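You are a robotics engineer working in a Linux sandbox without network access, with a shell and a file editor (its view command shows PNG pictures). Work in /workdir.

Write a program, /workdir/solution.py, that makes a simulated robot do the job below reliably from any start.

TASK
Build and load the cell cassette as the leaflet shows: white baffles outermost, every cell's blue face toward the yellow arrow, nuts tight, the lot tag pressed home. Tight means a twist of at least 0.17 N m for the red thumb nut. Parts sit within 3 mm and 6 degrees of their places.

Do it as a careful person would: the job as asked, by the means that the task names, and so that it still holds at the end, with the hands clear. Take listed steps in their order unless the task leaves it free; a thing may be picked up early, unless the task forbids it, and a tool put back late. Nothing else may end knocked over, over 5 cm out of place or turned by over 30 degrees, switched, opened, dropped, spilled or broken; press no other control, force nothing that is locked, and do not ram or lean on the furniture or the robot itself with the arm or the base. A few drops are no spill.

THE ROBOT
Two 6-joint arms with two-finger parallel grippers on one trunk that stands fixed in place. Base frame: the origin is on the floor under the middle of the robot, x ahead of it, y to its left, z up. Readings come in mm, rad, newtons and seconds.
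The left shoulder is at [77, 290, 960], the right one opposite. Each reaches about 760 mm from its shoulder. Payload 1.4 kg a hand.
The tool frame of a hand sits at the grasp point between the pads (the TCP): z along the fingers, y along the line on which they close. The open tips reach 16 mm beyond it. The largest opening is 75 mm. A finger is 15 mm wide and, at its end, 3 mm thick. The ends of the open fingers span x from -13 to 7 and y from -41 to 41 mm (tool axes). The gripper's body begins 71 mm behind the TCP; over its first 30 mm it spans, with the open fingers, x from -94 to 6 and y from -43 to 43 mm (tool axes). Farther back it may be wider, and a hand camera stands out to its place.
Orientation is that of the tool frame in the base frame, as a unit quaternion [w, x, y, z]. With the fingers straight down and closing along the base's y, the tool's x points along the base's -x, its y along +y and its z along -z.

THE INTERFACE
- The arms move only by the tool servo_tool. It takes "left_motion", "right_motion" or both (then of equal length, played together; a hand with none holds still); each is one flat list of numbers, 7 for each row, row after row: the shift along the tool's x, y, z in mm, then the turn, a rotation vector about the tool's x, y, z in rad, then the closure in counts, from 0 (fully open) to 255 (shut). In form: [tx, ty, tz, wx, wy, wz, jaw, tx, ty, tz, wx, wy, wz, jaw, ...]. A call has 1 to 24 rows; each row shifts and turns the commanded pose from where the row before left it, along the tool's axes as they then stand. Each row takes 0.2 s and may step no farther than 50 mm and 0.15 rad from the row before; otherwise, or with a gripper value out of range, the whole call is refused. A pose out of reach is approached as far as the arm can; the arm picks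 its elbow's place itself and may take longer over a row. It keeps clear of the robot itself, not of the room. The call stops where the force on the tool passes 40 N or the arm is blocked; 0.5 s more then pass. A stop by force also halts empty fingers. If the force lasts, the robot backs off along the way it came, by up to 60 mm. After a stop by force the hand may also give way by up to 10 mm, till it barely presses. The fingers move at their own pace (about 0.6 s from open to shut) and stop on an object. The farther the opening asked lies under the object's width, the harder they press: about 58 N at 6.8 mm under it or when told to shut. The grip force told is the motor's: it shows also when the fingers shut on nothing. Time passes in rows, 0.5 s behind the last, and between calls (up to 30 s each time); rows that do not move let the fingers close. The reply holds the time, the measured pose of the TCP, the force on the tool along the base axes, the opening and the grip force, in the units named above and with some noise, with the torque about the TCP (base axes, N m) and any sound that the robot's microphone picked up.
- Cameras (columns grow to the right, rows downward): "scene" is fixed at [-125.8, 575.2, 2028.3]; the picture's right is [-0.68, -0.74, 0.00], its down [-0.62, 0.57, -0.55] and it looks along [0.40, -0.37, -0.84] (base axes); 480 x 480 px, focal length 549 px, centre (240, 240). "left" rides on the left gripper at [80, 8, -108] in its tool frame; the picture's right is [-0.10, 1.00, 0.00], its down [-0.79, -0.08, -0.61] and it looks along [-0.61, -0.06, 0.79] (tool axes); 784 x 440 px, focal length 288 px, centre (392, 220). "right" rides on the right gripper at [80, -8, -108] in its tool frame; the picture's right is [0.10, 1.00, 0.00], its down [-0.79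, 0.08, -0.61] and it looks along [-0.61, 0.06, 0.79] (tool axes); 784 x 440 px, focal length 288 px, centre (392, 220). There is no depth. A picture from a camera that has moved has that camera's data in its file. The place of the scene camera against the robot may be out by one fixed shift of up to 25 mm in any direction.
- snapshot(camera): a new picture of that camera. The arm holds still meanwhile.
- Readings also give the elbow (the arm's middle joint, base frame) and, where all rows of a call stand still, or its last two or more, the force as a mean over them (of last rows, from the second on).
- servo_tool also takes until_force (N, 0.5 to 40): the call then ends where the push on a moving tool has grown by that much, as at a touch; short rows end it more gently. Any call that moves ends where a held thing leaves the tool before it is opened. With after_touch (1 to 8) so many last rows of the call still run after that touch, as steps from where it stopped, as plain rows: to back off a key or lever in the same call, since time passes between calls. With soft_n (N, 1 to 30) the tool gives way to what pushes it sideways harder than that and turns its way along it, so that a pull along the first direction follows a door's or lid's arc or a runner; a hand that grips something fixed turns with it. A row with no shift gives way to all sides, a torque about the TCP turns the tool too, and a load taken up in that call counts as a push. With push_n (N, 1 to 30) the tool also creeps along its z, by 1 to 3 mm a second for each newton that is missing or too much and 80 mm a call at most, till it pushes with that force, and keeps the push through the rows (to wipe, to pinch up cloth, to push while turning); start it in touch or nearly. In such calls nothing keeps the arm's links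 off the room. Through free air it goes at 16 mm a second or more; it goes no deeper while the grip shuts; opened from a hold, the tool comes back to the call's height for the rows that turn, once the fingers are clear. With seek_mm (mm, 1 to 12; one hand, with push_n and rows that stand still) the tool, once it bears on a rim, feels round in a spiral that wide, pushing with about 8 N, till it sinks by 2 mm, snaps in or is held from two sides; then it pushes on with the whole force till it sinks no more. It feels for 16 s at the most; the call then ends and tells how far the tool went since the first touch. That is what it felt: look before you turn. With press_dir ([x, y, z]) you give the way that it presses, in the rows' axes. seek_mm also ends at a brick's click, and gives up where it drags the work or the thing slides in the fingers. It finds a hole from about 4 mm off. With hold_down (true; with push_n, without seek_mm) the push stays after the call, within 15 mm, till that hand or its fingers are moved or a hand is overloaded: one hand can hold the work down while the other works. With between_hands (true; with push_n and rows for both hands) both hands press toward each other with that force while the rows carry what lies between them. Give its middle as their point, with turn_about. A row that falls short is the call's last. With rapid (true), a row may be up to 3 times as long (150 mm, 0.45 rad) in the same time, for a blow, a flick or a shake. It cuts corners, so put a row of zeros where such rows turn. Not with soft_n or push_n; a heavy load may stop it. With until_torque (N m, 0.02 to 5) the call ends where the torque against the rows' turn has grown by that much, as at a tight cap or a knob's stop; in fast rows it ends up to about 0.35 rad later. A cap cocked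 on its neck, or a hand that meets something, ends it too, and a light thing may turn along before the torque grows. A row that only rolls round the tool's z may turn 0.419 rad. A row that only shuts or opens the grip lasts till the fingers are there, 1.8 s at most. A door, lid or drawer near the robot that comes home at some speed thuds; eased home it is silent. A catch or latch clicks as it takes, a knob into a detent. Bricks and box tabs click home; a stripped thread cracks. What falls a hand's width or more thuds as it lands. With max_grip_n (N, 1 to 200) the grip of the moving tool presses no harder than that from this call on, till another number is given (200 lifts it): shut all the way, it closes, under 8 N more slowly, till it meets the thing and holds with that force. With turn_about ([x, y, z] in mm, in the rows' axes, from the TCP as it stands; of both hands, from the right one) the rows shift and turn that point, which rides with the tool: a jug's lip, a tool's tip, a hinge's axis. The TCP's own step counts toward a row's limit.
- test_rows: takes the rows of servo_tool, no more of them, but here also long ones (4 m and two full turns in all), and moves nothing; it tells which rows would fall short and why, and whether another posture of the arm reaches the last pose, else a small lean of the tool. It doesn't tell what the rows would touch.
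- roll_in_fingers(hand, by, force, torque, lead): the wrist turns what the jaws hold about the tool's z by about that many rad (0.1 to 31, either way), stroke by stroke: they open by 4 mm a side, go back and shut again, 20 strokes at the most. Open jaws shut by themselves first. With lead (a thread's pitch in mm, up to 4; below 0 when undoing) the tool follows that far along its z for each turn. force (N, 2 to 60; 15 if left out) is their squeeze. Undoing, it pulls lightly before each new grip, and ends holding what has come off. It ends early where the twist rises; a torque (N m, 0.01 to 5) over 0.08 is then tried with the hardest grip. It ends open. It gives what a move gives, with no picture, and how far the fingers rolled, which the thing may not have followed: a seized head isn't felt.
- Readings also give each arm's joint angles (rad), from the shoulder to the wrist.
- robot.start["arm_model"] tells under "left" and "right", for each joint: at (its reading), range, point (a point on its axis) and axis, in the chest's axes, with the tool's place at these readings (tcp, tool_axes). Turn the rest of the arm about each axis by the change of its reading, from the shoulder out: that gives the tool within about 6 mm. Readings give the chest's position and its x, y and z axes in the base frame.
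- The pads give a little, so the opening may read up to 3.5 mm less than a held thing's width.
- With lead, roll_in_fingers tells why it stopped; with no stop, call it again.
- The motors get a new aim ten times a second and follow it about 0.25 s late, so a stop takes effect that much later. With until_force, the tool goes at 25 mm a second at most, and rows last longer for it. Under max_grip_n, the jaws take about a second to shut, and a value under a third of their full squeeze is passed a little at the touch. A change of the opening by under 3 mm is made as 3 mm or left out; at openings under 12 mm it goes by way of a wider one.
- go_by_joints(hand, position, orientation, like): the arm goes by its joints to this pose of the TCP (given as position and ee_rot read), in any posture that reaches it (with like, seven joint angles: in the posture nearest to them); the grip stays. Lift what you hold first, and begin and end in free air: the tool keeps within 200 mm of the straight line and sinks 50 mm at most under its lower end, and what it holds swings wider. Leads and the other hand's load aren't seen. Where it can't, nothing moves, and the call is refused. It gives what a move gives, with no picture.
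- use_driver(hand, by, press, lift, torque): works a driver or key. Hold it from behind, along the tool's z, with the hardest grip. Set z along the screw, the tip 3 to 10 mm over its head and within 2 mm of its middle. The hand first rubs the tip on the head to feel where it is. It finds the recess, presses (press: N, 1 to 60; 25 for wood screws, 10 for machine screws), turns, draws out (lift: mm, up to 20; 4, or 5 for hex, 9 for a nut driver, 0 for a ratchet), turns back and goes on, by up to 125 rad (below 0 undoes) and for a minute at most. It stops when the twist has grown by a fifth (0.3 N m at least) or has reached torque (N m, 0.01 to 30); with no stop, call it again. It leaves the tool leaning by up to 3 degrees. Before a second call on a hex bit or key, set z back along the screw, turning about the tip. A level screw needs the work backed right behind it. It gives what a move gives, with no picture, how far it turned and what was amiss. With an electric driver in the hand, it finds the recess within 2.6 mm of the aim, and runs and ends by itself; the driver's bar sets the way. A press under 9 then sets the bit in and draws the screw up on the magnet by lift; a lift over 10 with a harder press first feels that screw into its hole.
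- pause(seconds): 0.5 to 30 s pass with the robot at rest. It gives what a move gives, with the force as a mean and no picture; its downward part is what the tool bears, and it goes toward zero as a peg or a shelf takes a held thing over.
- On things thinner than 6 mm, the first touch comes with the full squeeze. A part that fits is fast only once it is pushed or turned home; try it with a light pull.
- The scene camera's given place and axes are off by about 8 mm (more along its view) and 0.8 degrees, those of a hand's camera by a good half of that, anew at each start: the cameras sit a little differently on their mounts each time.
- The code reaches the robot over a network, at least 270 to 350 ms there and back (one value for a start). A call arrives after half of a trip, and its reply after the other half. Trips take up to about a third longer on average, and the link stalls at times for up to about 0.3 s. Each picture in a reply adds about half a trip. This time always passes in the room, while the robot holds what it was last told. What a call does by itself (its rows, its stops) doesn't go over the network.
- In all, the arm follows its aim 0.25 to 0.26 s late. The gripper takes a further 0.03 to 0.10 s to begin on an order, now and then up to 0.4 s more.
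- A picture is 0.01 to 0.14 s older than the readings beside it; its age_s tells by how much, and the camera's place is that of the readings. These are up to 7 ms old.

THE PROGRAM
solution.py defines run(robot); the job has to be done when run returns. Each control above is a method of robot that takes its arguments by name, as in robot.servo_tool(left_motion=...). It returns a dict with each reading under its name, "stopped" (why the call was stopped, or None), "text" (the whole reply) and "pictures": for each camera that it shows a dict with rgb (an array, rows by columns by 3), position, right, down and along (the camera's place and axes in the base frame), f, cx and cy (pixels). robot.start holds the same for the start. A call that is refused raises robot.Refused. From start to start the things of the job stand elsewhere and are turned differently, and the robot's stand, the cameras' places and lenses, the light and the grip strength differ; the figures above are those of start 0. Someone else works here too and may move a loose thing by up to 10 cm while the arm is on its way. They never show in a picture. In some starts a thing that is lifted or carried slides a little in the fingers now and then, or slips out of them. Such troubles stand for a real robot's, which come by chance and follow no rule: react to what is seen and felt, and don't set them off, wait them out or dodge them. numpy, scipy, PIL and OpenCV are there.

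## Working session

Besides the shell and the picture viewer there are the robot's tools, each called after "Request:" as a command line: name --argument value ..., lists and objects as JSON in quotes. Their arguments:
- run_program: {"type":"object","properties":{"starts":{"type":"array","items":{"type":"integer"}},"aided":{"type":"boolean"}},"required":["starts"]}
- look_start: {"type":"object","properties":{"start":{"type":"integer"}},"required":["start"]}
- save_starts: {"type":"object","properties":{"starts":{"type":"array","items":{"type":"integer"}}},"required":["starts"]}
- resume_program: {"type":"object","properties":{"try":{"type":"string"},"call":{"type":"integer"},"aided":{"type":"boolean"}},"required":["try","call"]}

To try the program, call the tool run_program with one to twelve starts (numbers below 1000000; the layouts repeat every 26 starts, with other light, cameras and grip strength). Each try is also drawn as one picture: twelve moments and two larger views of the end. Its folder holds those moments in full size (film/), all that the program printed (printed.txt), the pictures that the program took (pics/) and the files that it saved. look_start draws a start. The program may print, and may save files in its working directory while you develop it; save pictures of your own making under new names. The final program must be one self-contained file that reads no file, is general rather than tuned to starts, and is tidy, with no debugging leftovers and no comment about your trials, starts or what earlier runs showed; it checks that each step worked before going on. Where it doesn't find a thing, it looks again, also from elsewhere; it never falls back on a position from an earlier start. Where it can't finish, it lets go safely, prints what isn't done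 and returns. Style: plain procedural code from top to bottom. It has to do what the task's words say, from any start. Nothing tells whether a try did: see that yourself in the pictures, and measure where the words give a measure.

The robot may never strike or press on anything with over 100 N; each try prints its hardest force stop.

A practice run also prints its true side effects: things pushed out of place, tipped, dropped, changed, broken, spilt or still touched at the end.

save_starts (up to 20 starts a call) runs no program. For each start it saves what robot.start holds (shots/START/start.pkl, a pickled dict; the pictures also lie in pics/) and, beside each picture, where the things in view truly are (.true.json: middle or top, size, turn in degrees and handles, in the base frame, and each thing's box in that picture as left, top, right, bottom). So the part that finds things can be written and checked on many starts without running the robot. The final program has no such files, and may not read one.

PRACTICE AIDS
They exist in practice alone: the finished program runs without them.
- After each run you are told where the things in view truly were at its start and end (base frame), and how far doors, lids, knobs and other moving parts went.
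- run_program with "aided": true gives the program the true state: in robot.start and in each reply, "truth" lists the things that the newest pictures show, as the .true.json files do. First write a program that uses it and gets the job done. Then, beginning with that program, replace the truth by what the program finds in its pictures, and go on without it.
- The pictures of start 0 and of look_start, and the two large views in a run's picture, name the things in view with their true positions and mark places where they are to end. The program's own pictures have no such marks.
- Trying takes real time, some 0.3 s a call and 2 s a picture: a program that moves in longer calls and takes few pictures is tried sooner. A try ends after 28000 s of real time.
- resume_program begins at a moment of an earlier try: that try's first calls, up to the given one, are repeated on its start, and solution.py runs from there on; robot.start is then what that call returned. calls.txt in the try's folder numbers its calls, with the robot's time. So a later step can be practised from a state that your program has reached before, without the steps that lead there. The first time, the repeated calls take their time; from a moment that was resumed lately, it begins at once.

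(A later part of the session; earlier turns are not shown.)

```bash
cd /workdir && cat src/50_motion.py src/55_survey.py
```

```text
# ---------------------------------------------------------------- moving the arms

PLAY = np.array([5.5, 13, 6, 6, 8, 6]) / 1000
STIFFNESS = np.array([80, 80, 80, 10, 10, 10]) * 1000.0
aim, meant, taut, droop, closure, opening, held = {}, {}, {}, {}, {}, {}, {}


def read_pose(reply, hand):
    w, x, y, z = reply[hand + "_ee_rot"]
    return frame(Rotation.from_quat([x, y, z, w]).as_matrix(), reply[hand + "_position"])


def read(reply):
    state["reply"] = reply
    for hand in HANDS:
        set_joints(hand, backward(hand, read_pose(reply, hand)))
        opening[hand] = reply[hand + "_grip_width"]
        set_opening(hand, opening[hand])


def lose_aim(hand):
    """Takes the commanded pose to be where the hand is, as after a stop."""
    aim[hand], meant[hand] = forward(hand, joints[hand]), joints[hand]
    taut[hand], droop[hand] = np.zeros(6), np.zeros(6)


def stride(a, b):
    """The length of a step between two poses, a turn counting as an arc of 300 mm radius."""
    step = untwist(inverse(a) @ b)
    return max(norm(step[:3]), 300 * norm(step[3:]))


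def between(a, b, count):
    """Poses on the straight way from a to b, ending with b."""
    step = untwist(inverse(a) @ b)
    return [a @ twist(step * (k + 1) / count) for k in range(count)]


def send(robot, hand, poses, **options):
    """Plays commanded poses. Raises LookupError if the hand meets something or loses what it holds."""
    rows = []
    for goal in poses:
        for pose in between(aim[hand], goal, int(stride(aim[hand], goal) / 44) + 1):
            rows += untwist(inverse(aim[hand]) @ pose).tolist() + [closure[hand]]
            aim[hand] = pose
    for first in range(0, len(rows), 24 * 7):
        read(robot.servo_tool(**{hand + "_motion": rows[first:first + 24 * 7]}, **options))
        short = "out of reach" in state["reply"]["text"] and stride(aim[hand], forward(hand, joints[hand])) > 25
        if short or state["reply"]["stopped"]:
            lose_aim(hand)
            raise LookupError(state["reply"]["stopped"] or "out of reach")


def rest(robot, hand):
    send(robot, hand, [aim[hand]])


def densified(way, step=0.03):
    pieces = [np.linspace(a, b, int(abs(b - a).max() / step) + 2)[1:] for a, b in zip(way, way[1:])]
    return np.concatenate([way[:1]] + pieces)


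def led(hand, q):
    """The pose to command for these joints: each is led by its friction play, the way it moves."""
    moves = (q - meant[hand]) * taut[hand] > 0
    moves |= abs(q - meant[hand]) > 0.002
    taut[hand], meant[hand] = np.where(moves, np.sign(q - meant[hand]), taut[hand]), np.where(moves, q, meant[hand])
    return forward(hand, meant[hand] + taut[hand] * PLAY + droop[hand])


def follow(robot, hand, path, pace=26.0):
    """Moves a hand along a joint path, easing in and out, at most pace mm a row."""
    way = densified(np.array([meant[hand], *path]))
    tools = [forward(hand, q) for q in way]
    length = np.cumsum([0] + [stride(a, b) + 1e-9 for a, b in zip(tools, tools[1:])])
    progress = np.cumsum([0.4] + [1] * math.ceil(length[-1] / pace) + [0.4])
    rows = [np.interp(progress / progress[-1] * length[-1], length, column) for column in way.T]
    send(robot, hand, [led(hand, q) for q in np.transpose(rows)])


def straight(hand, start, end):
    """The joint path that takes the TCP along a straight line between two true poses."""
    return [joints_for(hand, pose) for pose in between(start, end, int(stride(start, end) / 10) + 1)]


def slide(robot, hand, pose, pace=10.0):
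    follow(robot, hand, straight(hand, true_tool(hand, meant[hand]) @ local[hand], pose), pace)


def learn_droop(hand, share=1.0):
    """What the joints miss in free air is made up for in the next move. A large miss is put down to the aim."""
    miss = untwist(inverse(forward(hand, joints[hand])) @ forward(hand, meant[hand]))
    miss[3:] -= miss[3:].clip(-0.002, 0.002) / 2
    change = backward(hand, forward(hand, joints[hand]) @ twist(miss)) - joints[hand]
    wanted = droop[hand] + share * change
    droop[hand] = wanted.clip(-0.025, 0.025)
    aim[hand] = forward(hand, backward(hand, aim[hand]) + droop[hand] - wanted)


def arrive(robot, hand, pose, within=0.5, tries=4):
    """Comes to a pose from a short run-up above it, so that friction acts on each joint as before.

    This is repeated until the readings say that the TCP is there.
    """
    end = joints_for(hand, pose)
    run_up = end - joints_for(hand, shift(z=8) @ pose)
    run_up = np.where(run_up < 0, -1, 1) * abs(run_up).clip(0.012, 0.04)
    for _ in range(tries):
        back = [led(hand, q) for q in np.linspace(meant[hand], end - run_up, 3)[1:]]
        send(robot, hand, back + [led(hand, end - run_up * k) for k in (1, 0.7, 0.4, 0.15, 0, 0)])
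        learn_droop(hand, 0.6)
        miss = untwist(inverse(world(hand)) @ pose)
        note("arrive", hand, miss * (1, 1, 1, 1e3, 1e3, 1e3))
        if norm(miss[:3]) < within and norm(miss[3:]) < within / 150 + 0.003:
            return


def wind_up(hand, force, torque):
    """By how much the soft joints must be led for the TCP to exert this force and torque (N mm)."""
    tool = true_tool(hand, joints[hand])
    slopes = [untwist(inverse(tool) @ true_tool(hand, joints[hand] + e)) / 1e-4 for e in np.eye(6) * 1e-4]
    return slopes @ (np.array([force, torque]) @ tool[:3, :3]).ravel() / STIFFNESS


def bear(robot, hand, force=(0, 0, 0), torque=(0, 0, 0)):
    """Lets the hand exert a force and torque where it stands; with neither, it goes slack."""
    follow(robot, hand, [joints[hand] + wind_up(hand, force, torque)], 10)
    rest(robot, hand)


def counts(width):
    return float(np.clip(255 * (1 - width / 75), 0, 255))


def set_jaws(robot, hand, width, **options):
    closure[hand] = counts(width)
    send(robot, hand, [aim[hand]] * 2, **options)


# ---------------------------------------------------------------- keeping clear

CHEST = np.array([[(-200, -490, 775), (175, 490, 865)], [(-20, 225, 850), (140, 375, 1060)],
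                  [(-20, -375, 850), (140, -225, 1060)]], float)


def obstacle(pose, boxes):
    return inverse(pose), boxes, boxes.min((0, 1)) - 25, boxes.max((0, 1)) + 25


def obstacles(hand, ignored=()):
    """All that a hand must not run into: the things, the robot's chest and the leaflet."""
    room = [obstacle(world(name), shape[name]["boxes"]) for name in shape
            if hand not in lineage(name) and name not in ignored]
    feet = np.array(leaflet).reshape(-1, 2)
    for y in range(-450, 450, 30):
        x = feet[abs(feet[:, 1] - y - 15) < 15, 0]
        if len(x) > 20:
            room.append(obstacle(shift(np.median(x), y, TABLE) @ turn(Y, 0.2), np.array([[(0, -10, 0), (90, 40, 400)]])))
    return room + [obstacle(np.eye(4), CHEST)]


def hand_points(hand, width, parts):
    """Points on these parts of a hand at this opening, in the tool's frame."""
    set_opening(hand, width)
    points = [carry(inverse(world(hand)) @ world(name), shape[name]["skin"]) for name in parts]
    set_opening(hand, opening[hand])
    return np.concatenate(points)


def gap(points, room):
    """The least distance of the points from the table and the obstacles, up to 25 mm."""
    least = min(25.0, points[:, 2].min() - TABLE)
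    middle = (points.min(0) + points.max(0)) / 2
    radius = norm(points.max(0) - middle)
    for back, boxes, low, high in room:
        centre = carry(back, middle)
        if norm(centre - centre.clip(low, high)) < radius:
            near = carry(back, points)
            near = near[((near > low) & (near < high)).all(1), None]
            if len(near):
                least = min(least, norm(near - near.clip(boxes[:, 0], boxes[:, 1])).min())
    return least


def route(hand, end):
    """The shortest of some arched joint paths that keeps clear of the room, else the clearest."""
    start, room = joints[hand], obstacles(hand)
    points = hand_points(hand, opening[hand], family(hand))
    ends = [true_tool(hand, q) for q in (start, end)]
    gaps = [gap(carry(pose, points), room) for pose in ends]
    best = -np.inf, None
    for rise, fold in ((0, 0), (0.08, 0), (0.16, 0), (0.1, 0.4), (0.27, 0), (0.22, 0.4), (0.4, 0.2), (0.3, 0.8)):
        arch = np.array([0, -rise - fold * 0.55, fold, rise - fold * 0.45, 0, 0])
        way = [(q + arch).clip(np.minimum(LOWEST, q), np.maximum(HIGHEST, q)) for q in (start, end)] + [end]
        spare = 0.0
        for q in densified(np.array([start] + way), 0.05):
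            pose = true_tool(hand, q)
            needed = min([18.0] + [g - 2 + 0.2 * norm(pose[:3, 3] - e[:3, 3]) for g, e in zip(gaps, ends)])
            spare = min(spare, gap(carry(pose, points), room) - needed)
            if spare <= best[0]:
                break
        if spare > best[0]:
            best = spare, way
        if spare == 0:
            break
    if best[0] < 0:
        note("tight route", hand, best[0])
    return best[1]


def travel(robot, hand, pose):
    follow(robot, hand, route(hand, joints_for(hand, pose)))
    learn_droop(hand)


# ---------------------------------------------------------------- looking round

LOOKOUTS = [(270, 90, 980, -10, 5), (450, 180, 980, -5, 25), (300, 340, 990, 0, 5), (400, 480, 980, -10, 20)]


def picture(robot, hand):
    return make_view(hand, robot.snapshot(camera=hand)["pictures"][hand], opening[hand])


def mirrored(hand, x, y, z, azimuth, lean):
    return tool_at(x, y * SIDE[hand], z, azimuth * SIDE[hand] * DEG, lean * DEG)


def park(robot, hand):
    """Takes a hand out to its own side, unless it is there."""
    if world(hand)[1, 3] * SIDE[hand] < 400 or world(hand)[2, 3] < 900:
        travel(robot, hand, mirrored(hand, 330, 460, 970, 0, 5))


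def wake(robot):
    """Sets up both arms and finds each camera's mount from the fingers in its first picture."""
    for hand in HANDS:
        tool, first = read_pose(robot.start, hand), robot.start["pictures"][hand]
        listed_shift[hand] = first["position"] - carry(tool, (80, 8 * SIDE[hand], -108))
        listed_mount[hand] = inverse(tool) @ camera_pose(hand, first)
        add_hand(hand)
    read(robot.start)
    for hand in HANDS:
        lose_aim(hand)
        closure[hand] = 0.0
        fit(make_view(hand, robot.start["pictures"][hand], opening[hand]), [hand + " finger a", hand + " finger b"])


def find_missing(view):
    take_in(view)
    for name in THINGS:
        if name not in shape and (name == "base" or "base" in shape):
            find(view, name)


def review(shots):
    """Fits the pictures once more, now that the errors of the arms are roughly known."""
    recentre()
    leaflet.clear()
    tally = np.zeros((9, 2, 2))
    for shot in shots:
        view = make_view(*shot)
        if any(take_in(view).values()):
            mark_leaflet(view)
            tally += count_blue(view)
        trace(view, "review")
    read(state["reply"])
    return sort_plates(tally)


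def footprint(name, pose, margin=0.0):
    """The four corners of the patch of table that a thing covers, with all it holds, at one or many poses."""
    back = LYING.get(kind(name), np.eye(4)) @ inverse(world(name))
    points = np.concatenate([carry(back @ world(part), box(*np.ravel([shape[part]["low"], shape[part]["high"]], "F")))
                             for part in family(name)])
    (x0, y0, _), (x1, y1, _) = points.min(0) - margin, points.max(0) + margin
    corners = np.array([(x0, y0, 0, 1), (x1, y0, 0, 1), (x1, y1, 0, 1), (x0, y1, 0, 1)])
    return np.swapaxes(pose @ inverse(LYING.get(kind(name), np.eye(4))) @ corners.T, -1, -2)[..., :2]


def survey(robot):
    """Looks over the table with both hands, and again from other places while something is missing.

    The patch that the things span is noted as safe table.
    """
    shots = []
    for attempt, hand in itertools.product(range(4), HANDS):
        park(robot, OTHER[hand])
        set_jaws(robot, hand, 0)
        for lookout in LOOKOUTS:
            travel(robot, hand, mirrored(hand, *lookout + rng.uniform(-1, 1, 5) * (30, 70, 15, 25, 8) * (attempt > 0)))
            shots.append((hand, robot.snapshot(camera=hand)["pictures"][hand], opening[hand]))
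            find_missing(make_view(*shots[-1]))
            if len(shots) >= 2 * len(LOOKOUTS) and all(name in shape for name in THINGS) and review(shots):
                corners = np.concatenate([footprint(name, world(name)) for name in THINGS])
                state["table"], state["rack"] = (corners.min(0), corners.max(0)), world("rack")
                return
    raise RuntimeError("not found: " + (", ".join(name for name in THINGS if name not in shape) or "seven blue faces"))
```

```bash
cd /workdir && cat src/60_plan.py
```

```text
# ---------------------------------------------------------------- choosing grasps and places

TIP = np.array([(8.2, 0, 12.7), (-3, 0, 14.9), (-16.8, 0, -0.5)])
LEANS = (-30, -20, -10, 0, 10, 20, 30, 38, 45, 50)
ABOVE, STAND_OFF = shift(z=22), shift(z=-30)
SMALL = ["comb 1", "comb 2", "bar", "nut 1", "nut 2", "tag"]
STEPS = [["tag"], ["end plate 1", "end plate 2"], ["comb 1", "comb 2"], PLATES[7:], PLATES[:7], ["bar"], ["nut 1", "nut 2"]]
CASSETTE = np.array([[(-124, -84, 0), (124, 84, 77)], [(-128, -13, 0), (128, 13, 101)]], float)
mounted, home, done = {}, {}, set()


def grasp(x, y, floor, azimuth, lean):
    """The tool pose, in a thing's frame, whose pads are over (x, y) and reach down to the height floor."""
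    tool = tool_at(0, 0, 0, azimuth * DEG, lean * DEG)
    return shift(*(x, y) - carry(tool, (0, 0, 8))[:2], floor - carry(tool, TIP)[:, 2].min()) @ tool


def grasps(spots, floor, azimuths, leans=LEANS):
    return [(grasp(x, y, floor, azimuth, lean), math.hypot(x, y) / 40 + (lean / 30) ** 2)
            for (x, y), azimuth, lean in itertools.product(spots, azimuths, leans)]


def tag_grasps():
    """Grasps of the lying tag's head that leave its stem free; the steep ones let the hand stand it up."""
    found = []
    for azimuth, lean in itertools.product((0, 180), (-41, -38, -20, 0, 20, 35, 44, 47, 50)):
        tool = grasp(0, 0, 2.5, azimuth, lean)
        found.append((inverse(LYING["tag"]) @ shift(-6.5 - carry(tool, TIP)[:, 0].min()) @ tool, (lean / 30) ** 2))
    return found


def handling(width, lift, choices, entry=0.0, depth=0.0, tips=((0, 0, 0),), slack=(0.6, 0.6)):
    """How a kind of thing is handled.

    It is so wide in the grip and comes free after that lift. At the height entry over its seat its
    tips meet their openings, which they may miss by the slack along its x and y; it sinks freely
    to the height depth.
    """
    poses, costs = map(np.array, zip(*choices))
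    return {"width": width, "jaws": width + 14, "lift": lift, "grasps": poses, "costs": costs, "entry": entry,
            "depth": depth, "tips": np.array(tips, float), "slack": np.array(slack)}


ALONG_PLATE, AT_STUDS = [(0, y) for y in range(-45, 46, 15)], [(-STUD, 0, 0), (STUD, 0, 0)]
PLATE_HANDLING = handling(4, 26, grasps(ALONG_PLATE, 49, (90, -90)), 58, 0, [(0, -64, 0), (0, 64, 0)], (2.0, 0.8))
HANDLING = {
    "cell": PLATE_HANDLING,
    "baffle": PLATE_HANDLING,
    "end plate": handling(12, 22, grasps(ALONG_PLATE, 47, (90, -90)), 91),
    "comb": handling(18, 22, grasps([(x, 0) for x in range(-77, 78, 22)], 3, (0, 180)), 22, 0, AT_STUDS, (1.0, 1.6)),
    "bar": handling(22, 22, grasps([(x, 0) for x in range(-80, 81, 20)], 2.5, (0, 180)), 25, 0, AT_STUDS, (0.8, 0.8)),
    "nut": handling(25, 22, grasps([(0, 0)], 3, range(0, 360, 15)), 15, 5.8),
    "tag": handling(16.6, 22, tag_grasps(), 11.1, 8.6, [(0, 0, -11.5)]),
}
MAKESHIFT = {"tag": [handling(24.5, 22, [(inverse(LYING["tag"]) @ pose, cost)
                                         for pose, cost in grasps([(-5.7, 0)], 2, (90, -90))])]}
TAG_PRESS = handling(16.6, 0, [(pose, abs(math.acos(-pose[2, 2]) - 0.2) * 8)
                               for pose, _ in grasps([(0, 0)], 4, range(0, 360, 15), (0, 11, 20, 28, 36))])


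def seats(name):
    """The places on the base that are still open to a part, each with the turns that it may take there."""
    ends = {"tag": [shift(*TAG_HOLE, 17.2)], "bar": [shift(z=76)],
            "end plate": [shift(k * STUD, 0, 10) for k in (-1, 1)],
            "nut": [shift(k * STUD, 0, 86) for k in (-1, 1)],
            "comb": [turn(Z, a) @ shift(0, -66.5, 54) for a in (0, math.pi)],
            "baffle": [shift(k * PITCH, 0, 10) for k in (-4, 4)],
            "cell": [shift(k * PITCH, 0, 10) for k in range(-3, 4)]}[kind(name)]
    turns = {"tag": 24, "nut": 12, "comb": 1, "cell": 1}.get(kind(name), 2)
    taken = [mounted[other][:3, 3] for other in done if kind(other) == kind(name)]
    return np.array([[pose @ turn(Z, 2 * math.pi * k / turns) for k in range(turns)] for pose in ends
                     if all(norm(pose[:3, 3] - at) > 10 for at in taken)])


def ease(hand, tools, rise=0.0):
    """The leeway of the joints at many tool poses, and this far above them."""
    return np.min([leeway(joints_for(hand, shift(z=z) @ tools)) for z in {0, rise}], 0)


def strain(spare):
    return 0.25 / (0.04 + np.clip(spare, 0, 0.4))


def room_for(hand, *ignored):
    """The obstacles that stay when the other hand has made way."""
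    return obstacles(hand, family(OTHER[hand]) + list(ignored))


def has_room(hand, tool, width, room):
    """Whether the hand keeps clear of everything on its way down to this pose."""
    fingers = hand_points(hand, width, [hand + " finger a", hand + " finger b"])
    others = hand_points(hand, width, [hand + " carriage", hand + " body", hand + " camera"])
    return all(gap(carry(pose, fingers), room) > 1.8 and gap(carry(pose, others), room) > 7
               for pose in (tool, shift(z=11) @ tool, ABOVE @ tool @ STAND_OFF))


def lift(name, how):
    """How far a thing must rise to come free."""
    return how["entry"] + 6 if parent[name] == "base" else how["lift"]


def open_grasps(name, how, built=False):
    """For each hand and each grasp of a thing where it is: the joints' leeway, or -1 if it is not open.

    With built, the hand must also keep clear of the finished cassette.
    """
    tools = world(name) @ how["grasps"]
    spare = {hand: np.full(len(tools), -1.0) for hand in HANDS}
    if parent[name] in HANDS:
        off = np.array([stride(tool, world(parent[name])) for tool in tools])
        spare[parent[name]][off <= min(off.min(), 80)] = 1
        return spare
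    for hand in HANDS:
        room = room_for(hand) + [obstacle(world("base"), CASSETTE)] * built
        for k, s in enumerate(ease(hand, tools, lift(name, how))):
            if s > 0.02 and has_room(hand, tools[k], how["jaws"], room):
                spare[hand][k] = s
    return spare


def graspable(name, built=False):
    return any((spare > 0).any() for how in [HANDLING[kind(name)]] + MAKESHIFT.get(kind(name), [])
               for spare in open_grasps(name, how, built).values())


@contextlib.contextmanager
def supposing(name, pose, gone=()):
    """For planning: lets a thing lie at this pose on the table for a while, and others be out of the way."""
    before = dict(parent), dict(local)
    parent[name], local[name] = None, pose
    local.update({other: shift(5000) for other in gone})
    try:
        yield
    finally:
        parent.update(before[0])
        local.update(before[1])


def plan(name, how, start, goals, rise, along=None):
    """The best way to take a thing, by the grasps open at the start, to one of many poses from that far above.

    Another thing may move along with it. Returns the cost, the hand, the grasp and the goal's index, or None.
    """
    options = []
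    for hand in HANDS:
        usable = np.flatnonzero(start[hand] > 0.02)
        spare = np.minimum(start[hand][usable], ease(hand, goals[:, None] @ how["grasps"][usable], rise))
        cost = how["costs"][usable] + strain(spare)
        options += [(cost[i, j], hand, usable[j], i) for i, j in np.argwhere(spare > 0.02)]
    rooms = {hand: room_for(hand, *family(along or name)) for hand in HANDS}
    for cost, hand, j, i in sorted(options)[:400]:
        if has_room(hand, goals[i] @ how["grasps"][j], how["jaws"], rooms[hand]):
            return cost, hand, how["grasps"][j], i
    return None


def plan_mounting(name, start, places):
    how = HANDLING[kind(name)]
    return plan(name, how, start, world("base") @ shift(z=how["depth"]) @ places, how["entry"] + 6 - how["depth"])


def stroke_holds(hand, nut, lean):
    """Grasps all round a nut in clockwise order, five degrees apart, centred on the way from the shoulder."""
    facing = np.arctan2(nut[..., 1, 3] - 300 * SIDE[hand], nut[..., 0, 3] - 60) - np.arctan2(nut[..., 1, 0], nut[..., 0, 0])
    return level_poses(0, 0, facing[..., None] + np.arange(100, -101, -5) * DEG, 0) @ grasp(0, 0, 3, 0, lean)


def best_stroke(nut):
    """The hand and its grasps, in clockwise order, that turn a nut at this pose the farthest."""
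    best = -np.inf, None, None
    for hand, lean in itertools.product(HANDS, (0, 10, 20, 30, 38)):
        holds, room = stroke_holds(hand, nut, lean), room_for(hand, "nut 1", "nut 2")
        free = np.array([spare > 0.06 and has_room(hand, nut @ hold, HANDLING["nut"]["jaws"], room)
                         for spare, hold in zip(ease(hand, nut @ holds, 15), holds)])
        for run in np.split(np.arange(len(free)), np.flatnonzero(~free)):
            run = run[free[run]]
            run = run[max(0, len(run) - 29) // 2:][:29]
            if len(run) > 12 and len(run) - lean / 2 > best[0]:
                best = len(run) - lean / 2, hand, holds[run]
    return best[1:]


def viewpoints(point, distance):
    """Hands and free tool poses that point at a spot from about this far, the handiest first."""
    options = []
    for hand, azimuth, lean, extra in itertools.product(HANDS, range(-60, 61, 30), (0, 15, 30, 45), (0, 50, 100)):
        tool = tool_at(*point, azimuth * DEG, lean * DEG) @ shift(z=-distance - extra)
        spare = ease(hand, tool)
        if spare > 0.03:
            options.append((lean / 30 + extra / 25 + abs(azimuth) / 200 + 0.05 / spare, hand, tool))
    for _, hand, tool in sorted(options, key=lambda option: option[0]):
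        if gap(carry(tool, hand_points(hand, opening[hand], family(hand))), room_for(hand)) > 20:
            yield hand, tool


def level_poses(x, y, yaw, z=TABLE):
    """Many poses that stand level."""
    x, y, yaw = np.broadcast_arrays(x, y, yaw)
    poses = np.zeros(x.shape + (4, 4)) + shift(z=z)
    poses[..., 0, 3], poses[..., 1, 3] = x, y
    poses[..., 0, 0] = poses[..., 1, 1] = np.cos(yaw)
    poses[..., 1, 0], poses[..., 0, 1] = np.sin(yaw), -np.sin(yaw)
    return poses


def apart(a, b):
    """The gap between rectangles given by their corners; below zero where they overlap."""
    a, b = np.broadcast_arrays(a, b)
    axes = np.concatenate([np.diff(a[..., :3, :], axis=-2), np.diff(b[..., :3, :], axis=-2)], -2)
    axes = np.swapaxes(axes / norm(axes)[..., None], -1, -2)
    a, b = a @ axes, b @ axes
    return np.maximum(a.min(-2) - b.max(-2), b.min(-2) - a.max(-2)).max(-1)


def lying_about(but):
    return [name for name in shape if parent[name] is None and name != but]


def on_safe_table(patches, margin=0.0):
    low, high = state["table"]
    return ((patches > low - margin) & (patches < high + margin)).all((-1, -2))


def free_spots(name, avoid=()):
    """Poses in which a thing could lie on the table clear of all others and of these patches, with that gap."""
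    low, high = state["table"]
    poses = level_poses(*rng.uniform((*low, -math.pi), (min(high[0], 600), high[1], math.pi), (30000, 3)).T)
    poses = poses @ LYING.get(kind(name), np.eye(4))
    poses = poses[on_safe_table(footprint(name, poses))]
    patches, clear = footprint(name, poses), np.full(len(poses), 50.0)
    for patch in [footprint(other, world(other)) for other in lying_about(name)] + list(avoid):
        clear = np.minimum(clear, apart(patches, patch))
    keep = np.flatnonzero(clear > 16)[:900]
    return poses[keep], clear[keep]


def plan_stopover(name, how, avoid=(), onward=True):
    """A way to a spot on the table, clear of these patches, from which a part can be taken anew to its seat.

    Without onward, it need only be graspable there. Returns the hand, the grasp and the spot, or None.
    """
    usual, places = HANDLING[kind(name)], seats(name).reshape(-1, 4, 4)
    start = open_grasps(name, how)
    spots, clear = free_spots(name, avoid)
    goals = world("base") @ shift(z=usual["depth"]) @ places[:, None] @ usual["grasps"]
    end = {hand: ease(hand, goals, usual["entry"] + 6 - usual["depth"]).max(0) for hand in HANDS}
    cost = 20 / clear
    for leg, grip_by, missing in ((start, how, np.inf), (end, usual, np.inf if onward else 12)):
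        spare = np.array([np.minimum(leg[hand], ease(hand, spots[:, None] @ grip_by["grasps"], 22)) for hand in HANDS])
        cost = cost + np.where(spare > 0.03, grip_by["costs"] + strain(spare), missing).min((0, 2))
    for k in np.argsort(cost)[:min(30, np.isfinite(cost).sum())]:
        way = plan(name, how, start, spots[[k]], 22)
        if way:
            with supposing(name, spots[k]):
                again = open_grasps(name, usual, name != "tag")
                if plan_mounting(name, again, places) if onward else max(map(max, again.values())) > 0:
                    return way[1], way[2], spots[k]
    return None


def plan_press():
    return plan("tag", TAG_PRESS, open_grasps("tag", TAG_PRESS), world("tag")[None], 0)


def choose(names):
    """The part to mount next, with its hand, grasp and seat, so that the others keep good ways too."""
    places, ways = seats(names[0]), []
    for name in names:
        start = open_grasps(name, HANDLING[kind(name)])
        ways.append([plan_mounting(name, start, turns) for turns in places])
    cost = np.array([[way[0] if way else 1000 for way in row] for row in ways])
    i, j = min(zip(*linear_sum_assignment(cost)), key=lambda pair: cost[pair])
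    return ways[i][j] and (names[i], *ways[i][j][1:3], places[j][ways[i][j][3]])
```

```bash
cd /workdir && cat src/70_skills.py
```

```text
# ---------------------------------------------------------------- taking and placing

SEARCH = (0, 0, -0.8, 0.8, -0.4, -1.5, 1.5, 0.4, 0, -2.2, 2.2, -1.1, 1.1, 0)
astray = set()


def root(name):
    return lineage(name)[-1]


def look(robot, hand, *parts):
    """Takes a picture and brings all that shows in it up to date, these parts with special care.

    A thing that is not where it was is sought nearby. Returns for each thing whether it was seen.
    """
    view = state["view"] = picture(robot, hand)
    seen = {}
    for holder, name in held.items():
        loosen(name, spread((0.1, 0.1, 0.5), 0.05), shift(*world(holder)[:3, 3]))
        loosen(name, spread(0, (0, 0.5, 0)), world(holder) @ shift(z=6))
        seen[name] = confirm(view, name)
    for name in lying_about(None):
        loosen_on_table(name, 0.6, 0.3)
    seen.update(take_in(view))
    for name in lying_about(None):
        if name in astray or (seen[name] is False and (name in map(root, parts) or in_plain_view(view, name))):
            seen[name] = find(view, name, np.inf if name in astray else 130)
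            note("SOUGHT", name, seen[name])
        if seen[name]:
            astray.discard(name)
    seen.update({name: confirm(view, name) for name in parts if name not in seen})
    trace(view, "look")
    return seen


def in_plain_view(view, name):
    eye = world(view["hand"] + " eye")[:3, 3]
    whole = len(exposed(name, eye, [name])["at"])
    return len(visible(view, name)["at"]) > 0.6 * whole and norm(eye - world(name)[:3, 3]) < 330


def examine(robot, name):
    """Takes a close look at a thing on the table and works out afresh which way it points."""
    astray.add(name)
    inspect(robot, name)


def inspect(robot, name, distance=60, tries=3):
    """Looks at a thing from up to so many different sides. Returns whether it was seen."""
    middle, used = carry(world(name), (shape[name]["low"] + shape[name]["high"]) / 2), []
    for hand, tool in viewpoints(middle, distance + shape[name]["high"][2] / 2):
        if len(used) < tries and all(stride(tool, other) > 200 for other in used):
            used.append(tool)
            park(robot, OTHER[hand])
            travel(robot, hand, tool)
            if look(robot, hand, name)[name]:
                return True
    return False


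def expect(name, pose, seen):
    """Raises LookupError unless a thing, if it shows, is about at this pose."""
    if seen is False:
        astray.add(root(name))
    if seen is False or stride(pose, world(name)) > 45:
        raise LookupError(name + " is not where it was")


def offset(name, pose):
    """The twist from a pose to where a thing is, in the pose's axes."""
    return untwist(inverse(pose) @ world(name))


def back_off(robot, hand):
    tool = world(hand)
    follow(robot, hand, straight(hand, tool, ABOVE @ tool) + straight(hand, ABOVE @ tool, ABOVE @ tool @ STAND_OFF), 14)


def grip(robot, hand, name, hold, how):
    """Shuts the hand on a thing. Raises LookupError if it has moved or the opening comes out wrong."""
    planned = world(name)

    def aim_anew():
        expect(name, planned, look(robot, hand, name)[name])
        return world(name) @ hold

    park(robot, OTHER[hand])
    closure[hand] = counts(how["jaws"])
    travel(robot, hand, ABOVE @ planned @ hold @ STAND_OFF)
    tool = aim_anew()
    slide(robot, hand, shift(z=8) @ ABOVE @ tool)
    arrive(robot, hand, ABOVE @ tool, 1.2, 2)
    slide(robot, hand, aim_anew(), 7)
    rest(robot, hand)
    note("at grasp", name, offset(hand, world(name) @ hold) * (1, 1, 1, 57, 57, 57))
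    if norm(offset(hand, world(name) @ hold)[:3]) < 6:
        set_jaws(robot, hand, 0, max_grip_n=200)
        note("shut", opening[hand])
    if not -2.5 < opening[hand] - how["width"] < 2:
        set_jaws(robot, hand, how["jaws"])
        back_off(robot, hand)
        raise LookupError("no grip on " + name)


def pick(robot, hand, name, hold, how):
    grip(robot, hand, name, hold, how)
    slip, rise = untwist(inverse(world(hand)) @ world(name) @ hold) * (1, 0, 1, 0, 1, 0), lift(name, how)
    if parent[name] in CONTENTS:
        home[name] = parent[name], local[name]
    put(name, hand, twist(slip) @ inverse(hold), IN_GRIP, world(hand))
    held[hand] = name
    slide(robot, hand, shift(z=rise) @ world(hand), 7)
    check_hold(robot, hand)
    note("in hand", untwist(local[name] @ hold) * (1, 1, 1, 57, 57, 57))


def is_empty(hand):
    return opening[hand] < 1.2


def check_hold(robot, hand, *goals):
    """Looks at what a hand holds. Raises LookupError if it is lost, or if where it should go has moved."""
    if is_empty(hand):
        raise LookupError(held[hand] + " has slipped out")
    before = [world(name) for name in goals]
    seen = look(robot, hand, *goals)
    note("POOR HOLD", held[hand]) if not seen[held[hand]] else 0
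    for name, pose in zip(goals, before):
        expect(name, pose, seen[name])


def release(robot, hand, holder, pose):
    """Opens the hand on a thing that should now have this pose in that holder. Returns whether it is seen."""
    name = held.pop(hand)
    bear(robot, hand)
    set_jaws(robot, hand, opening[hand] + 15)
    put(name, holder, pose, spread(1.0, 0.7) * (holder is not None))
    if holder is None:
        loosen_on_table(name, 4, 4)
    back_off(robot, hand)
    return look(robot, hand, name)[name] or inspect(robot, name)


def set_down(robot, hand, spot):
    name = held[hand]
    travel(robot, hand, ABOVE @ spot @ inverse(local[name]))
    check_hold(robot, hand)
    arrive(robot, hand, shift(z=10) @ spot @ inverse(local[name]), 1.5, 2)
    slide(robot, hand, shift(z=-3) @ spot @ inverse(local[name]), 4)
    rest(robot, hand)
    if not release(robot, hand, None, spot):
        astray.add(name)


def misses(name, seat):
    """How far each tip of a thing is from its place in a seat on the base, in the seat's axes."""
    tips = HANDLING[kind(name)]["tips"]
    return carry(inverse(world("base") @ seat) @ world(name), tips) - tips


def height(name, seat):
    return misses(name, seat)[:, 2].max()


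def over(name, seat, z):
    """The tool pose that holds a thing this high over its seat."""
    return world("base") @ shift(z=z) @ seat @ inverse(local[name])


def dip(robot, hand, name, seat, nearer):
    """Lines the held thing up over its seat and lets it touch down lightly. Returns whether it has entered.

    The camera is least sure along its line of sight, so the aim can be shifted along that.
    """
    how = HANDLING[kind(name)]
    sight = carry(inverse(world("base") @ seat), world(hand + " eye")[:3, 3])[:2]
    goal = seat @ shift(*nearer * sight / max(norm(sight), 40))
    for _ in range(3):
        arrive(robot, hand, over(name, goal, how["entry"] + 3.5), 0.8 * how["slack"].min(), 3)
        check_hold(robot, hand)
        note("hover", name, nearer, misses(name, goal).ravel())
        if norm(misses(name, goal)[:, :2] / how["slack"]).max() < 1.1:
            break
    if norm(misses(name, goal)[:, :2] / how["slack"]).max() > 3:
        return False
    slide(robot, hand, over(name, goal, max(how["entry"] - 8, how["depth"] - 3)), 3)
    rest(robot, hand)
    check_hold(robot, hand)
    note("dip", name, misses(name, seat).ravel(), state["reply"][hand + "_ft_force"])
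    sunk = how["entry"] - height(name, seat)
    return sunk > min(3.0, (how["entry"] - how["depth"]) / 4) and norm(misses(name, seat)[:, :2]).max() < 3.5


def lower(robot, hand, name, seat):
    """Lets the held thing down into its seat step by step, and jiggles it under a light push where it catches."""
    depth, caught = HANDLING[kind(name)]["depth"], 0
    while caught < 5:
        goal = max(height(name, seat) - 11, depth - 4)
        slide(robot, hand, over(name, seat, goal), 5)
        if goal < depth or height(name, seat) > goal + 6:
            rest(robot, hand)
            check_hold(robot, hand)
            note("down", name, misses(name, seat).ravel(), state["reply"][hand + "_ft_force"])
            if height(name, seat) < depth + 2.2:
                return True
            if height(name, seat) > goal + 5:
                caught += 1
                t, level = np.linspace(0, 2 * math.pi, 60), height(name, seat) - 4
                sway = np.c_[np.sin(2 * t), np.sin(3 * t), np.sin(5 * t) / 200] * (2 + caught)
                poses = [over(name, seat @ shift(x, y) @ turn(Z, yaw), level) for x, y, yaw in sway]
                follow(robot, hand, joints_for(hand, np.array(poses)), 5)
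                note("jiggled", name, misses(name, seat).ravel())
    return False


def push_in(robot, hand, name, seat):
    """Pushes the held tag into its fit far enough for it to stand."""
    for forces in ((8, 16), (16, 22), (20, 26)):
        for force in forces + (3,):
            bear(robot, hand, (0, 0, -force))
        loosen(name, IN_GRIP, world(hand))
        loosen(hand, spread(1.5, 0.3))
        check_hold(robot, hand)
        note("pushed", forces, misses(name, seat).ravel())
        if norm(misses(name, seat)[0, :2]) > 3:
            return False
        if height(name, seat) < 6:
            return True
    return height(name, seat) < HANDLING["tag"]["depth"] + 0.8


def insert(robot, hand, name, seat):
    """Puts the held part into its seat. Returns whether it went in; if not, it is still held."""
    how = HANDLING[kind(name)]
    travel(robot, hand, over(name, seat, how["entry"] + 14))
    check_hold(robot, hand, "base")
    for nearer in SEARCH:
        if dip(robot, hand, name, seat, nearer) and (push_in if name == "tag" else lower)(robot, hand, name, seat):
            return True
        slide(robot, hand, shift(z=how["entry"] + 8 - height(name, seat)) @ world(hand))
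    return False


def stray_yellow():
    """How many yellow pixels round the tag's hole in the last picture the standing tag does not explain."""
    view = state["view"]
    yellow = (view["maps"][8 + COLOURS.index("yellow")] == 0) & ~taken_pixels(view, set(shape) - {"tag"})
    spots = carry(inverse(world("base")), table_points(view, np.argwhere(yellow)[:, ::-1], TABLE + 16))
    note("stray", (norm(spots[:, :2] - TAG_HOLE) < 35).sum())
    return (norm(spots[:, :2] - TAG_HOLE) < 35).sum()


def in_seat(name, seat):
    miss, upright = misses(name, seat), (inverse(seat) @ local[name])[2, 2] > math.cos(5 * DEG)
    note("IN SEAT", name, miss.ravel(), upright)
    highest = HANDLING[kind(name)]["depth"] + 2.5
    return upright and abs(miss[:, :2]).max() < 2.3 and -2.5 < height(name, seat) < highest \
        and (name != "tag" or stray_yellow() < 20)


def press_home(robot):
    """Takes the standing tag from above and presses it down until it is seen to be home."""
    for force in (30, 35, 36):
        way = plan_press()
        if way is None:
            return False
        hand = way[1]
        grip(robot, hand, "tag", way[2], TAG_PRESS)
        for share in (0.4, 0.75, 1, 1, 0.4, 0):
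            bear(robot, hand, (0, 0, -force * share))
            note("press", force * share, offset(hand, world("tag") @ way[2])[:3], state["reply"][hand + "_ft_force"])
        set_jaws(robot, hand, TAG_PRESS["jaws"])
        put("tag", "base", shift(z=1) @ mounted["tag"], spread((0.25, 0.25, 3), 0.5))
        back_off(robot, hand)
        seen = look(robot, hand, "tag")["tag"] or inspect(robot, "tag")
        note("PRESSED", seen, misses("tag", mounted["tag"]))
        if seen and height("tag", mounted["tag"]) < 0.9 and in_seat("tag", mounted["tag"]):
            return True
    return False


def wrench(robot, hand):
    """Twists the gripped nut with a set torque for as long as it yields slowly. Returns whether it has stopped."""
    turned = []
    for _ in range(20):
        before = world(hand)
        bear(robot, hand, torque=(0, 0, -400))
        turned.append(heading(before @ inverse(world(hand))))
        note("wrench", turned[-1] * 1000, state["reply"][hand + "_moment"], state["reply"][hand + "_ft_force"])
        if len(turned) > 2 and not 0.008 < sum(turned[-2:]) < 0.05:
            break
    twisting = state["reply"][hand + "_moment"][2]
    bear(robot, hand)
    return sum(turned[-2:]) <= 0.008 and twisting > 0.24


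def tighten(robot, name, hand, holds):
    """Runs a nut down in strokes with a grip so light that it slips at the end, then twists it tight."""
    seat, jaws = mounted[name], HANDLING["nut"]["jaws"]

    def tools(z):
        return world("base") @ shift(z=height(name, seat) + z) @ seat @ holds

    park(robot, OTHER[hand])
    closure[hand] = counts(jaws)
    travel(robot, hand, ABOVE @ tools(0)[0])
    look(robot, hand, name)
    slide(robot, hand, tools(0)[0], 7)
    for _ in range(1800 // len(holds)):
        loosen(name, spread((0.05, 0.05, 0.5), 0.05))
        if look(robot, hand, name)["base"] is False or stride(world(hand), tools(0)[0]) > 25:
            break
        if norm(offset(hand, tools(0)[0])[:3]) > 1.5:
            arrive(robot, hand, tools(0)[0], 1.5, 2)
        if height(name, seat) < 0.9:
            set_jaws(robot, hand, 0, max_grip_n=45)
            tight = opening[hand] > 21 and wrench(robot, hand)
            set_jaws(robot, hand, jaws)
            if tight:
                back_off(robot, hand)
                return True
        set_jaws(robot, hand, 0, max_grip_n=9)
        follow(robot, hand, joints_for(hand, tools(-2)), 40)
        note("stroke", height(name, seat), opening[hand], offset(hand, tools(0)[-1])[:3], state["reply"][hand + "_moment"][2])
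        set_jaws(robot, hand, jaws)
        follow(robot, hand, joints_for(hand, tools(0)[::-1]), 40)
        learn_droop(hand, 0.5)
    back_off(robot, hand)
    return False
```

```bash
cd /workdir && cat src/75_arrange.py src/80_job.py; cat build.py
```

```text
# ---------------------------------------------------------------- making room and bringing things into reach

HANDLES = {
    "base": handling(10, 22, grasps(itertools.product((-77, -33, -11, 11, 33, 77), (-40, 40)), 12, (0, 180))),
    "rack": handling(10, 22, grasps(itertools.product((-77, -33, 11, 55), (-45.5, 45.5)), 13, (0, 180))
                     + grasps(itertools.product((-103, -101.5), (-45.5, 45.5)), 11, (0,), (45, 48, 51))),
    "end plate": handling(12, 22, grasps(ALONG_PLATE, 50, (90, -90))),
}


def stop_over(robot, name, avoid=(), onward=True):
    """Moves a small part to a better spot on the table, if there is a way. Returns whether there was."""
    for how in [HANDLING[kind(name)]] + MAKESHIFT.get(kind(name), []):
        way = plan_stopover(name, how, avoid, onward)
        if way:
            note("STOPOVER", name, way[0], way[2][:2, 3])
            pick(robot, way[0], name, way[1], how)
            set_down(robot, way[0], way[2])
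            return True
    return False


def prospect(name, poses):
    """For many poses of the base or the rack: how scarce the grasps would be for all the work that is left."""
    def placed(part):
        return (poses @ inverse(world(name)) if root(part) == name else np.eye(4)[None]) @ world(part)

    total = np.zeros(len(poses))
    for step in STEPS:
        parts = [part for part in step if part not in done]
        if parts:
            how, places = HANDLING[kind(parts[0])], seats(parts[0])
            places = places[:, :1] if kind(parts[0]) == "nut" else places
            goals = placed("base")[:, None, None, None] @ places[:, :, None] @ how["grasps"]
            weights, share = np.exp(-how["costs"] / 2) / np.exp(-how["costs"] / 2).sum(), 0.002
            for hand in HANDS:
                ends = (ease(hand, goals, how["entry"] + 6) > 0.05).any(2)
                starts = [ease(hand, placed(part)[:, None] @ how["grasps"], how["lift"]) > 0.05 for part in parts]
                starts = np.stack(np.broadcast_arrays(*starts), 1) | (parts[0] in SMALL)
                share = share + (starts * weights) @ np.swapaxes(ends, 1, 2)
            total = total - np.log(share).mean((1, 2)) - np.log(share.max(2).min(1))
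    return total


def courses(name, count, middle, scatter):
    """Random straight ways of a thing to places round the pose middle that only small parts obstruct.

    Returns the poses along each way and, for each small part, which ways it obstructs.
    """
    now = np.r_[world(name)[:2, 3], heading(world(name))]
    steps = np.r_[middle[:2, 3] - now[:2], wrap(heading(middle) - now[2])] \
        + rng.normal(size=(20 * count, 3)) * scatter * rng.uniform(0.2, 1, (20 * count, 1))
    ways = level_poses(*np.moveaxis(now + steps[:, None] * np.linspace(0, 1, 7)[:, None], -1, 0))
    patches, blocked = footprint(name, ways), {}
    free = on_safe_table(patches[:, -1], 10)
    for other in lying_about(name):
        gaps = apart(patches, footprint(other, world(other)))
        hit = gaps.min(1) < min(12, gaps[0, 0] - 0.5)
        if other in SMALL:
            blocked[other] = hit | (gaps[:, -1] < min(26, gaps[0, 0] - 0.5))
        else:
            free &= ~hit
    keep = np.flatnonzero(free)[:count]
    return ways[keep], {other: hit[keep] for other, hit in blocked.items()}


def handled_courses(name, ways, blocked, costs):
    """The ways, cheapest first, for which a hand has a handle: cost, way, parts to set aside, handle, hand, grasp."""
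    handles = [name] + [part for part in mounted if kind(part) == "end plate" and name == "base"]
    starts = {part: open_grasps(part, HANDLES[kind(part)]) for part in handles}
    costs = costs + sum(blocked.values())
    for k in np.argsort(costs)[:60]:
        blockers = [other for other in blocked if blocked[other][k]]
        options = [(*way[:3], part) for part in handles for way in [plan(
            part, HANDLES[kind(part)], starts[part], ways[k, -1:] @ inverse(world(name)) @ world(part), 22, name)] if way]
        if options and all(graspable(other) for other in blockers):
            _, hand, hold, part = min(options, key=lambda option: option[0])
            yield costs[k], ways[k], blockers, part, hand, hold


def workable(todo):
    """Whether one of these parts can be mounted or fastened as things stand, if need be by way of a stopover."""
    if todo[0] in mounted:
        return bool(plan_press() if todo[0] == "tag" else best_stroke(world(todo[0]))[0])
    return bool(choose(todo)) or any(name in SMALL and plan_stopover(name, HANDLING[kind(name)]) for name in todo)


def plan_drag(todo):
    """The shift of the base or the rack that helps the work most, if possible one that frees these parts."""
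    best = -0.3, None
    for name in ["base"] + ["rack"] * (parent[todo[0]] == "rack"):
        pose = world(name)
        ways, blocked = courses(name, 250, shift(-30) @ pose, (60, 70, 0.9 if name == "base" else 0.35))
        if len(ways):
            far = np.array([stride(pose, goal) for goal in ways[:, -1]])
            costs = prospect(name, ways[:, -1]) - prospect(name, pose[None]) + far / (150 if name == "base" else 40)
            for course in itertools.islice(handled_courses(name, ways, blocked, costs), 8):
                with supposing(name, course[1][-1], course[2]):
                    frees = workable(todo)
                note("course", name, course[0], course[1][-1, :2, 3], heading(course[1][-1]) / DEG, course[2:5], frees)
                if course[0] - 6 * frees < best[0]:
                    best = course[0] - 6 * frees, course[1:]
                if frees:
                    break
    return best[1]


def drag(robot, way, blockers, handle, hand, hold):
    """Slides the base or the rack along a way, leading the soft joints by the force and torque that it takes."""
    name, how = root(handle), HANDLES[kind(handle)]
    for other in blockers:
        if not stop_over(robot, other, list(footprint(name, way, 14)), False):
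            raise LookupError("no place for " + other)
    grip(robot, hand, handle, hold, how)
    rider, pull, limit = inverse(world(name)) @ world(hand), np.zeros(3), np.array([15, 15, 1200])
    steps = between(world(name), way[-1], int(stride(world(name), way[-1]) / 10) + 1)
    for k, pose in enumerate(steps + steps[-1:] * 5):
        tool = pose @ rider
        follow(robot, hand, [joints_for(hand, tool) + wind_up(hand, (*pull[:2], 0), (0, 0, pull[2]))], 12)
        miss = np.r_[(tool - world(hand))[:2, 3], heading(tool @ inverse(world(hand)))]
        note("drag", name, miss * (1, 1, 57), pull, offset(hand, tool)[2:5] * (1, 57, 57))
        if norm(miss[:2]) > 45 or (k >= len(steps) - 1 and norm(miss * (1, 1, 150)) < 4):
            break
        pull = (pull + miss * (0.18, 0.18, 4000)).clip(-limit, limit)
    bear(robot, hand)
    pose = world(hand) @ inverse(rider)
    put(name, None, on_table(*pose[:2, 3], heading(pose)))
    loosen_on_table(name, 5, 3)
    set_jaws(robot, hand, how["jaws"])
    back_off(robot, hand)
    if not (look(robot, hand, name)[name] or inspect(robot, name)):
        astray.add(name)
    note("DRAGGED", name, offset(name, way[-1]) * (1, 1, 1, 57, 57, 57), offset(name, pose) * (1, 1, 1, 57, 57, 57))


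def return_rack(robot):
    """Slides the rack back to where it stood, if it had to be moved far."""
    for _ in range(3):
        miss = offset("rack", state["rack"])
        if norm(miss[:2]) < 35 and abs(miss[5]) < 20 * DEG:
            return
        ways, blocked = courses("rack", 200, state["rack"], (15, 15, 0.15))
        costs = np.array([stride(goal, state["rack"]) / 20 for goal in ways[:, -1]])
        for course in itertools.islice(handled_courses("rack", ways, blocked, costs), 1):
            drag(robot, *course[1:])


def fetch_early(robot):
    """Moves small parts that the finished cassette would cut off to where they can be taken later."""
    for name in SMALL:
        if parent[name] is None and not graspable(name, built=True):
            stop_over(robot, name, onward=False)


def make_way(robot, todo):
    """Does one thing toward making a part of this step workable."""
    loose = [name for name in todo if parent[name] is None]
    if any(stop_over(robot, name) for name in loose):
        return
    for name, other in itertools.product(loose, SMALL):
        if parent[other] is None and other != name and not graspable(name):
            with supposing(name, world(name), [other]):
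                frees = graspable(name)
            if frees and stop_over(robot, other, [footprint(name, world(name), 40)], False):
                return
    course = plan_drag(todo)
    if course is None:
        raise RuntimeError("no way to mount " + todo[0])
    drag(robot, *course)


# ---------------------------------------------------------------- the job

def put_away(robot, hand):
    """Puts a held part back into the slot that it came from, or down on the table."""
    name = held[hand]
    if name in home:
        holder, pose = home[name]
        travel(robot, hand, shift(z=45) @ world(holder) @ pose @ inverse(local[name]))
        for z in (30, 26):
            check_hold(robot, hand, holder)
            arrive(robot, hand, shift(z=z) @ world(holder) @ pose @ inverse(local[name]), 0.8, 3)
        lower(robot, hand, name, inverse(world("base")) @ world(holder) @ pose)
        release(robot, hand, holder, pose)
    else:
        way = plan_stopover(name, HANDLING[kind(name)], onward=False)
        set_down(robot, hand, way[2] if way else on_table(*world(name)[:2, 3], heading(world(name))))


def transfer(robot, name, hand, hold, seat):
    """Takes a part to its seat, and counts it as mounted once it is seen there."""
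    note("TRANSFER", name, hand, seat[:3, 3], (world(name) @ hold)[:3, 2])
    if hand not in held:
        pick(robot, hand, name, hold, HANDLING[kind(name)])
    if not insert(robot, hand, name, seat):
        put_away(robot, hand)
    elif release(robot, hand, "base", shift(z=height(name, seat)) @ seat) and in_seat(name, seat):
        mounted[name] = seat


def fasten(robot, name):
    """Presses the tag home or tightens a nut. Returns whether the part is finished."""
    if name == "tag":
        return press_home(robot)
    return kind(name) != "nut" or tighten(robot, name, *best_stroke(world(name)))


def seek(robot, name):
    """Looks for a thing that has gone, first round its last place and then all over the table."""
    inspect(robot, name, 130, 2)
    for hand, lookout in itertools.product(sorted(HANDS, key=lambda h: -SIDE[h] * world(name)[1, 3]), LOOKOUTS):
        if name in astray:
            park(robot, OTHER[hand])
            travel(robot, hand, mirrored(hand, *lookout + rng.uniform(-1, 1, 5) * (30, 70, 15, 25, 8)))
            look(robot, hand)


def recover(robot):
    """After a mishap: gives up what has slipped out, opens hands that carry nothing, and lifts the low ones."""
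    for hand in HANDS:
        if hand in held and is_empty(hand):
            name = held.pop(hand)
            put(name, None, on_table(*world(name)[:2, 3], 0) @ LYING.get(kind(name), np.eye(4)))
            astray.add(name)
        if world(hand)[2, 3] < TABLE + (190 if hand in held else 110):
            if hand not in held and closure[hand] == counts(0):
                set_jaws(robot, hand, opening[hand] + 14)
            rise = max([z for z in range(10, 101, 10) if ease(hand, shift(z=z) @ world(hand)) > 0], default=10)
            slide(robot, hand, shift(z=rise) @ world(hand))


def advance(robot, todo):
    """Does the next piece of work on the parts that a step of the leaflet still needs."""
    lost = astray & {"base", *map(root, todo)}
    seated = [name for name in todo if name in mounted]
    if lost:
        seek(robot, lost.pop())
    elif seated and not held:
        if kind(seated[0]) in ("tag", "nut") and not workable(seated):
            make_way(robot, seated)
        elif fasten(robot, seated[0]):
            done.add(seated[0])
    else:
        if todo == ["tag"] and not held:
            examine(robot, "tag")
        way = choose(list(held.values()) or todo)
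        if way:
            transfer(robot, *way)
        elif held:
            put_away(robot, next(iter(held)))
        else:
            make_way(robot, todo)


def work(robot):
    wake(robot)
    survey(robot)
    checkpoint("survey")
    for step in STEPS:
        if step == STEPS[1]:
            fetch_early(robot)
        if step == ["bar"]:
            return_rack(robot)
        for _ in range(3 * len(step) + 5):
            todo = [name for name in step if name not in done]
            if not todo:
                break
            try:
                advance(robot, todo)
            except LookupError as trouble:
                print("Trying again:", trouble)
                note("TROUBLE", trouble)
                recover(robot)
            checkpoint(todo[0])
        if not done.issuperset(step):
            raise RuntimeError("too many attempts")


def run(robot):
    try:
        work(robot)
    except (RuntimeError, LookupError) as trouble:
        print("Giving up:", trouble)
    for hand in list(held):
        put_away(robot, hand)
    for hand in HANDS:
        park(robot, hand)
    missing = [name for step in STEPS for name in step if name not in done]
    print("Not done: " + ", ".join(missing) if missing else "The cassette is built and loaded.")
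"""build.py [exp.py] [state file to embed for resume_program]"""
import glob,sys,gzip,base64,pickle
src=''.join(open(f).read() for f in sorted(glob.glob('src/*.py')))
src+=open('dev/hooks.py').read()
for a in sys.argv[1:]:
    if a.endswith('.py'): src+='\n'+open(a).read()
    else:
        raw=(gzip.open if a.endswith('.gz') else open)(a,'rb').read(); n=int(a.split('/')[-1].split('_')[1])
        src+=f'\nimport base64,zlib\n_load(pickle.loads(zlib.decompress(base64.b64decode({base64.b64encode(__import__("zlib").compress(raw))!r})))); _calls[0]={n}\n'
        src+='wake=survey=lambda robot: None\n'
src+='''
_run=run
def run(robot):
    import traceback
    try: _run(_R(robot))
    except Exception: print(traceback.format_exc()[-900:]); note(traceback.format_exc())
'''
compile(src,'solution.py','exec'); open('solution.py','w').write(src)
```

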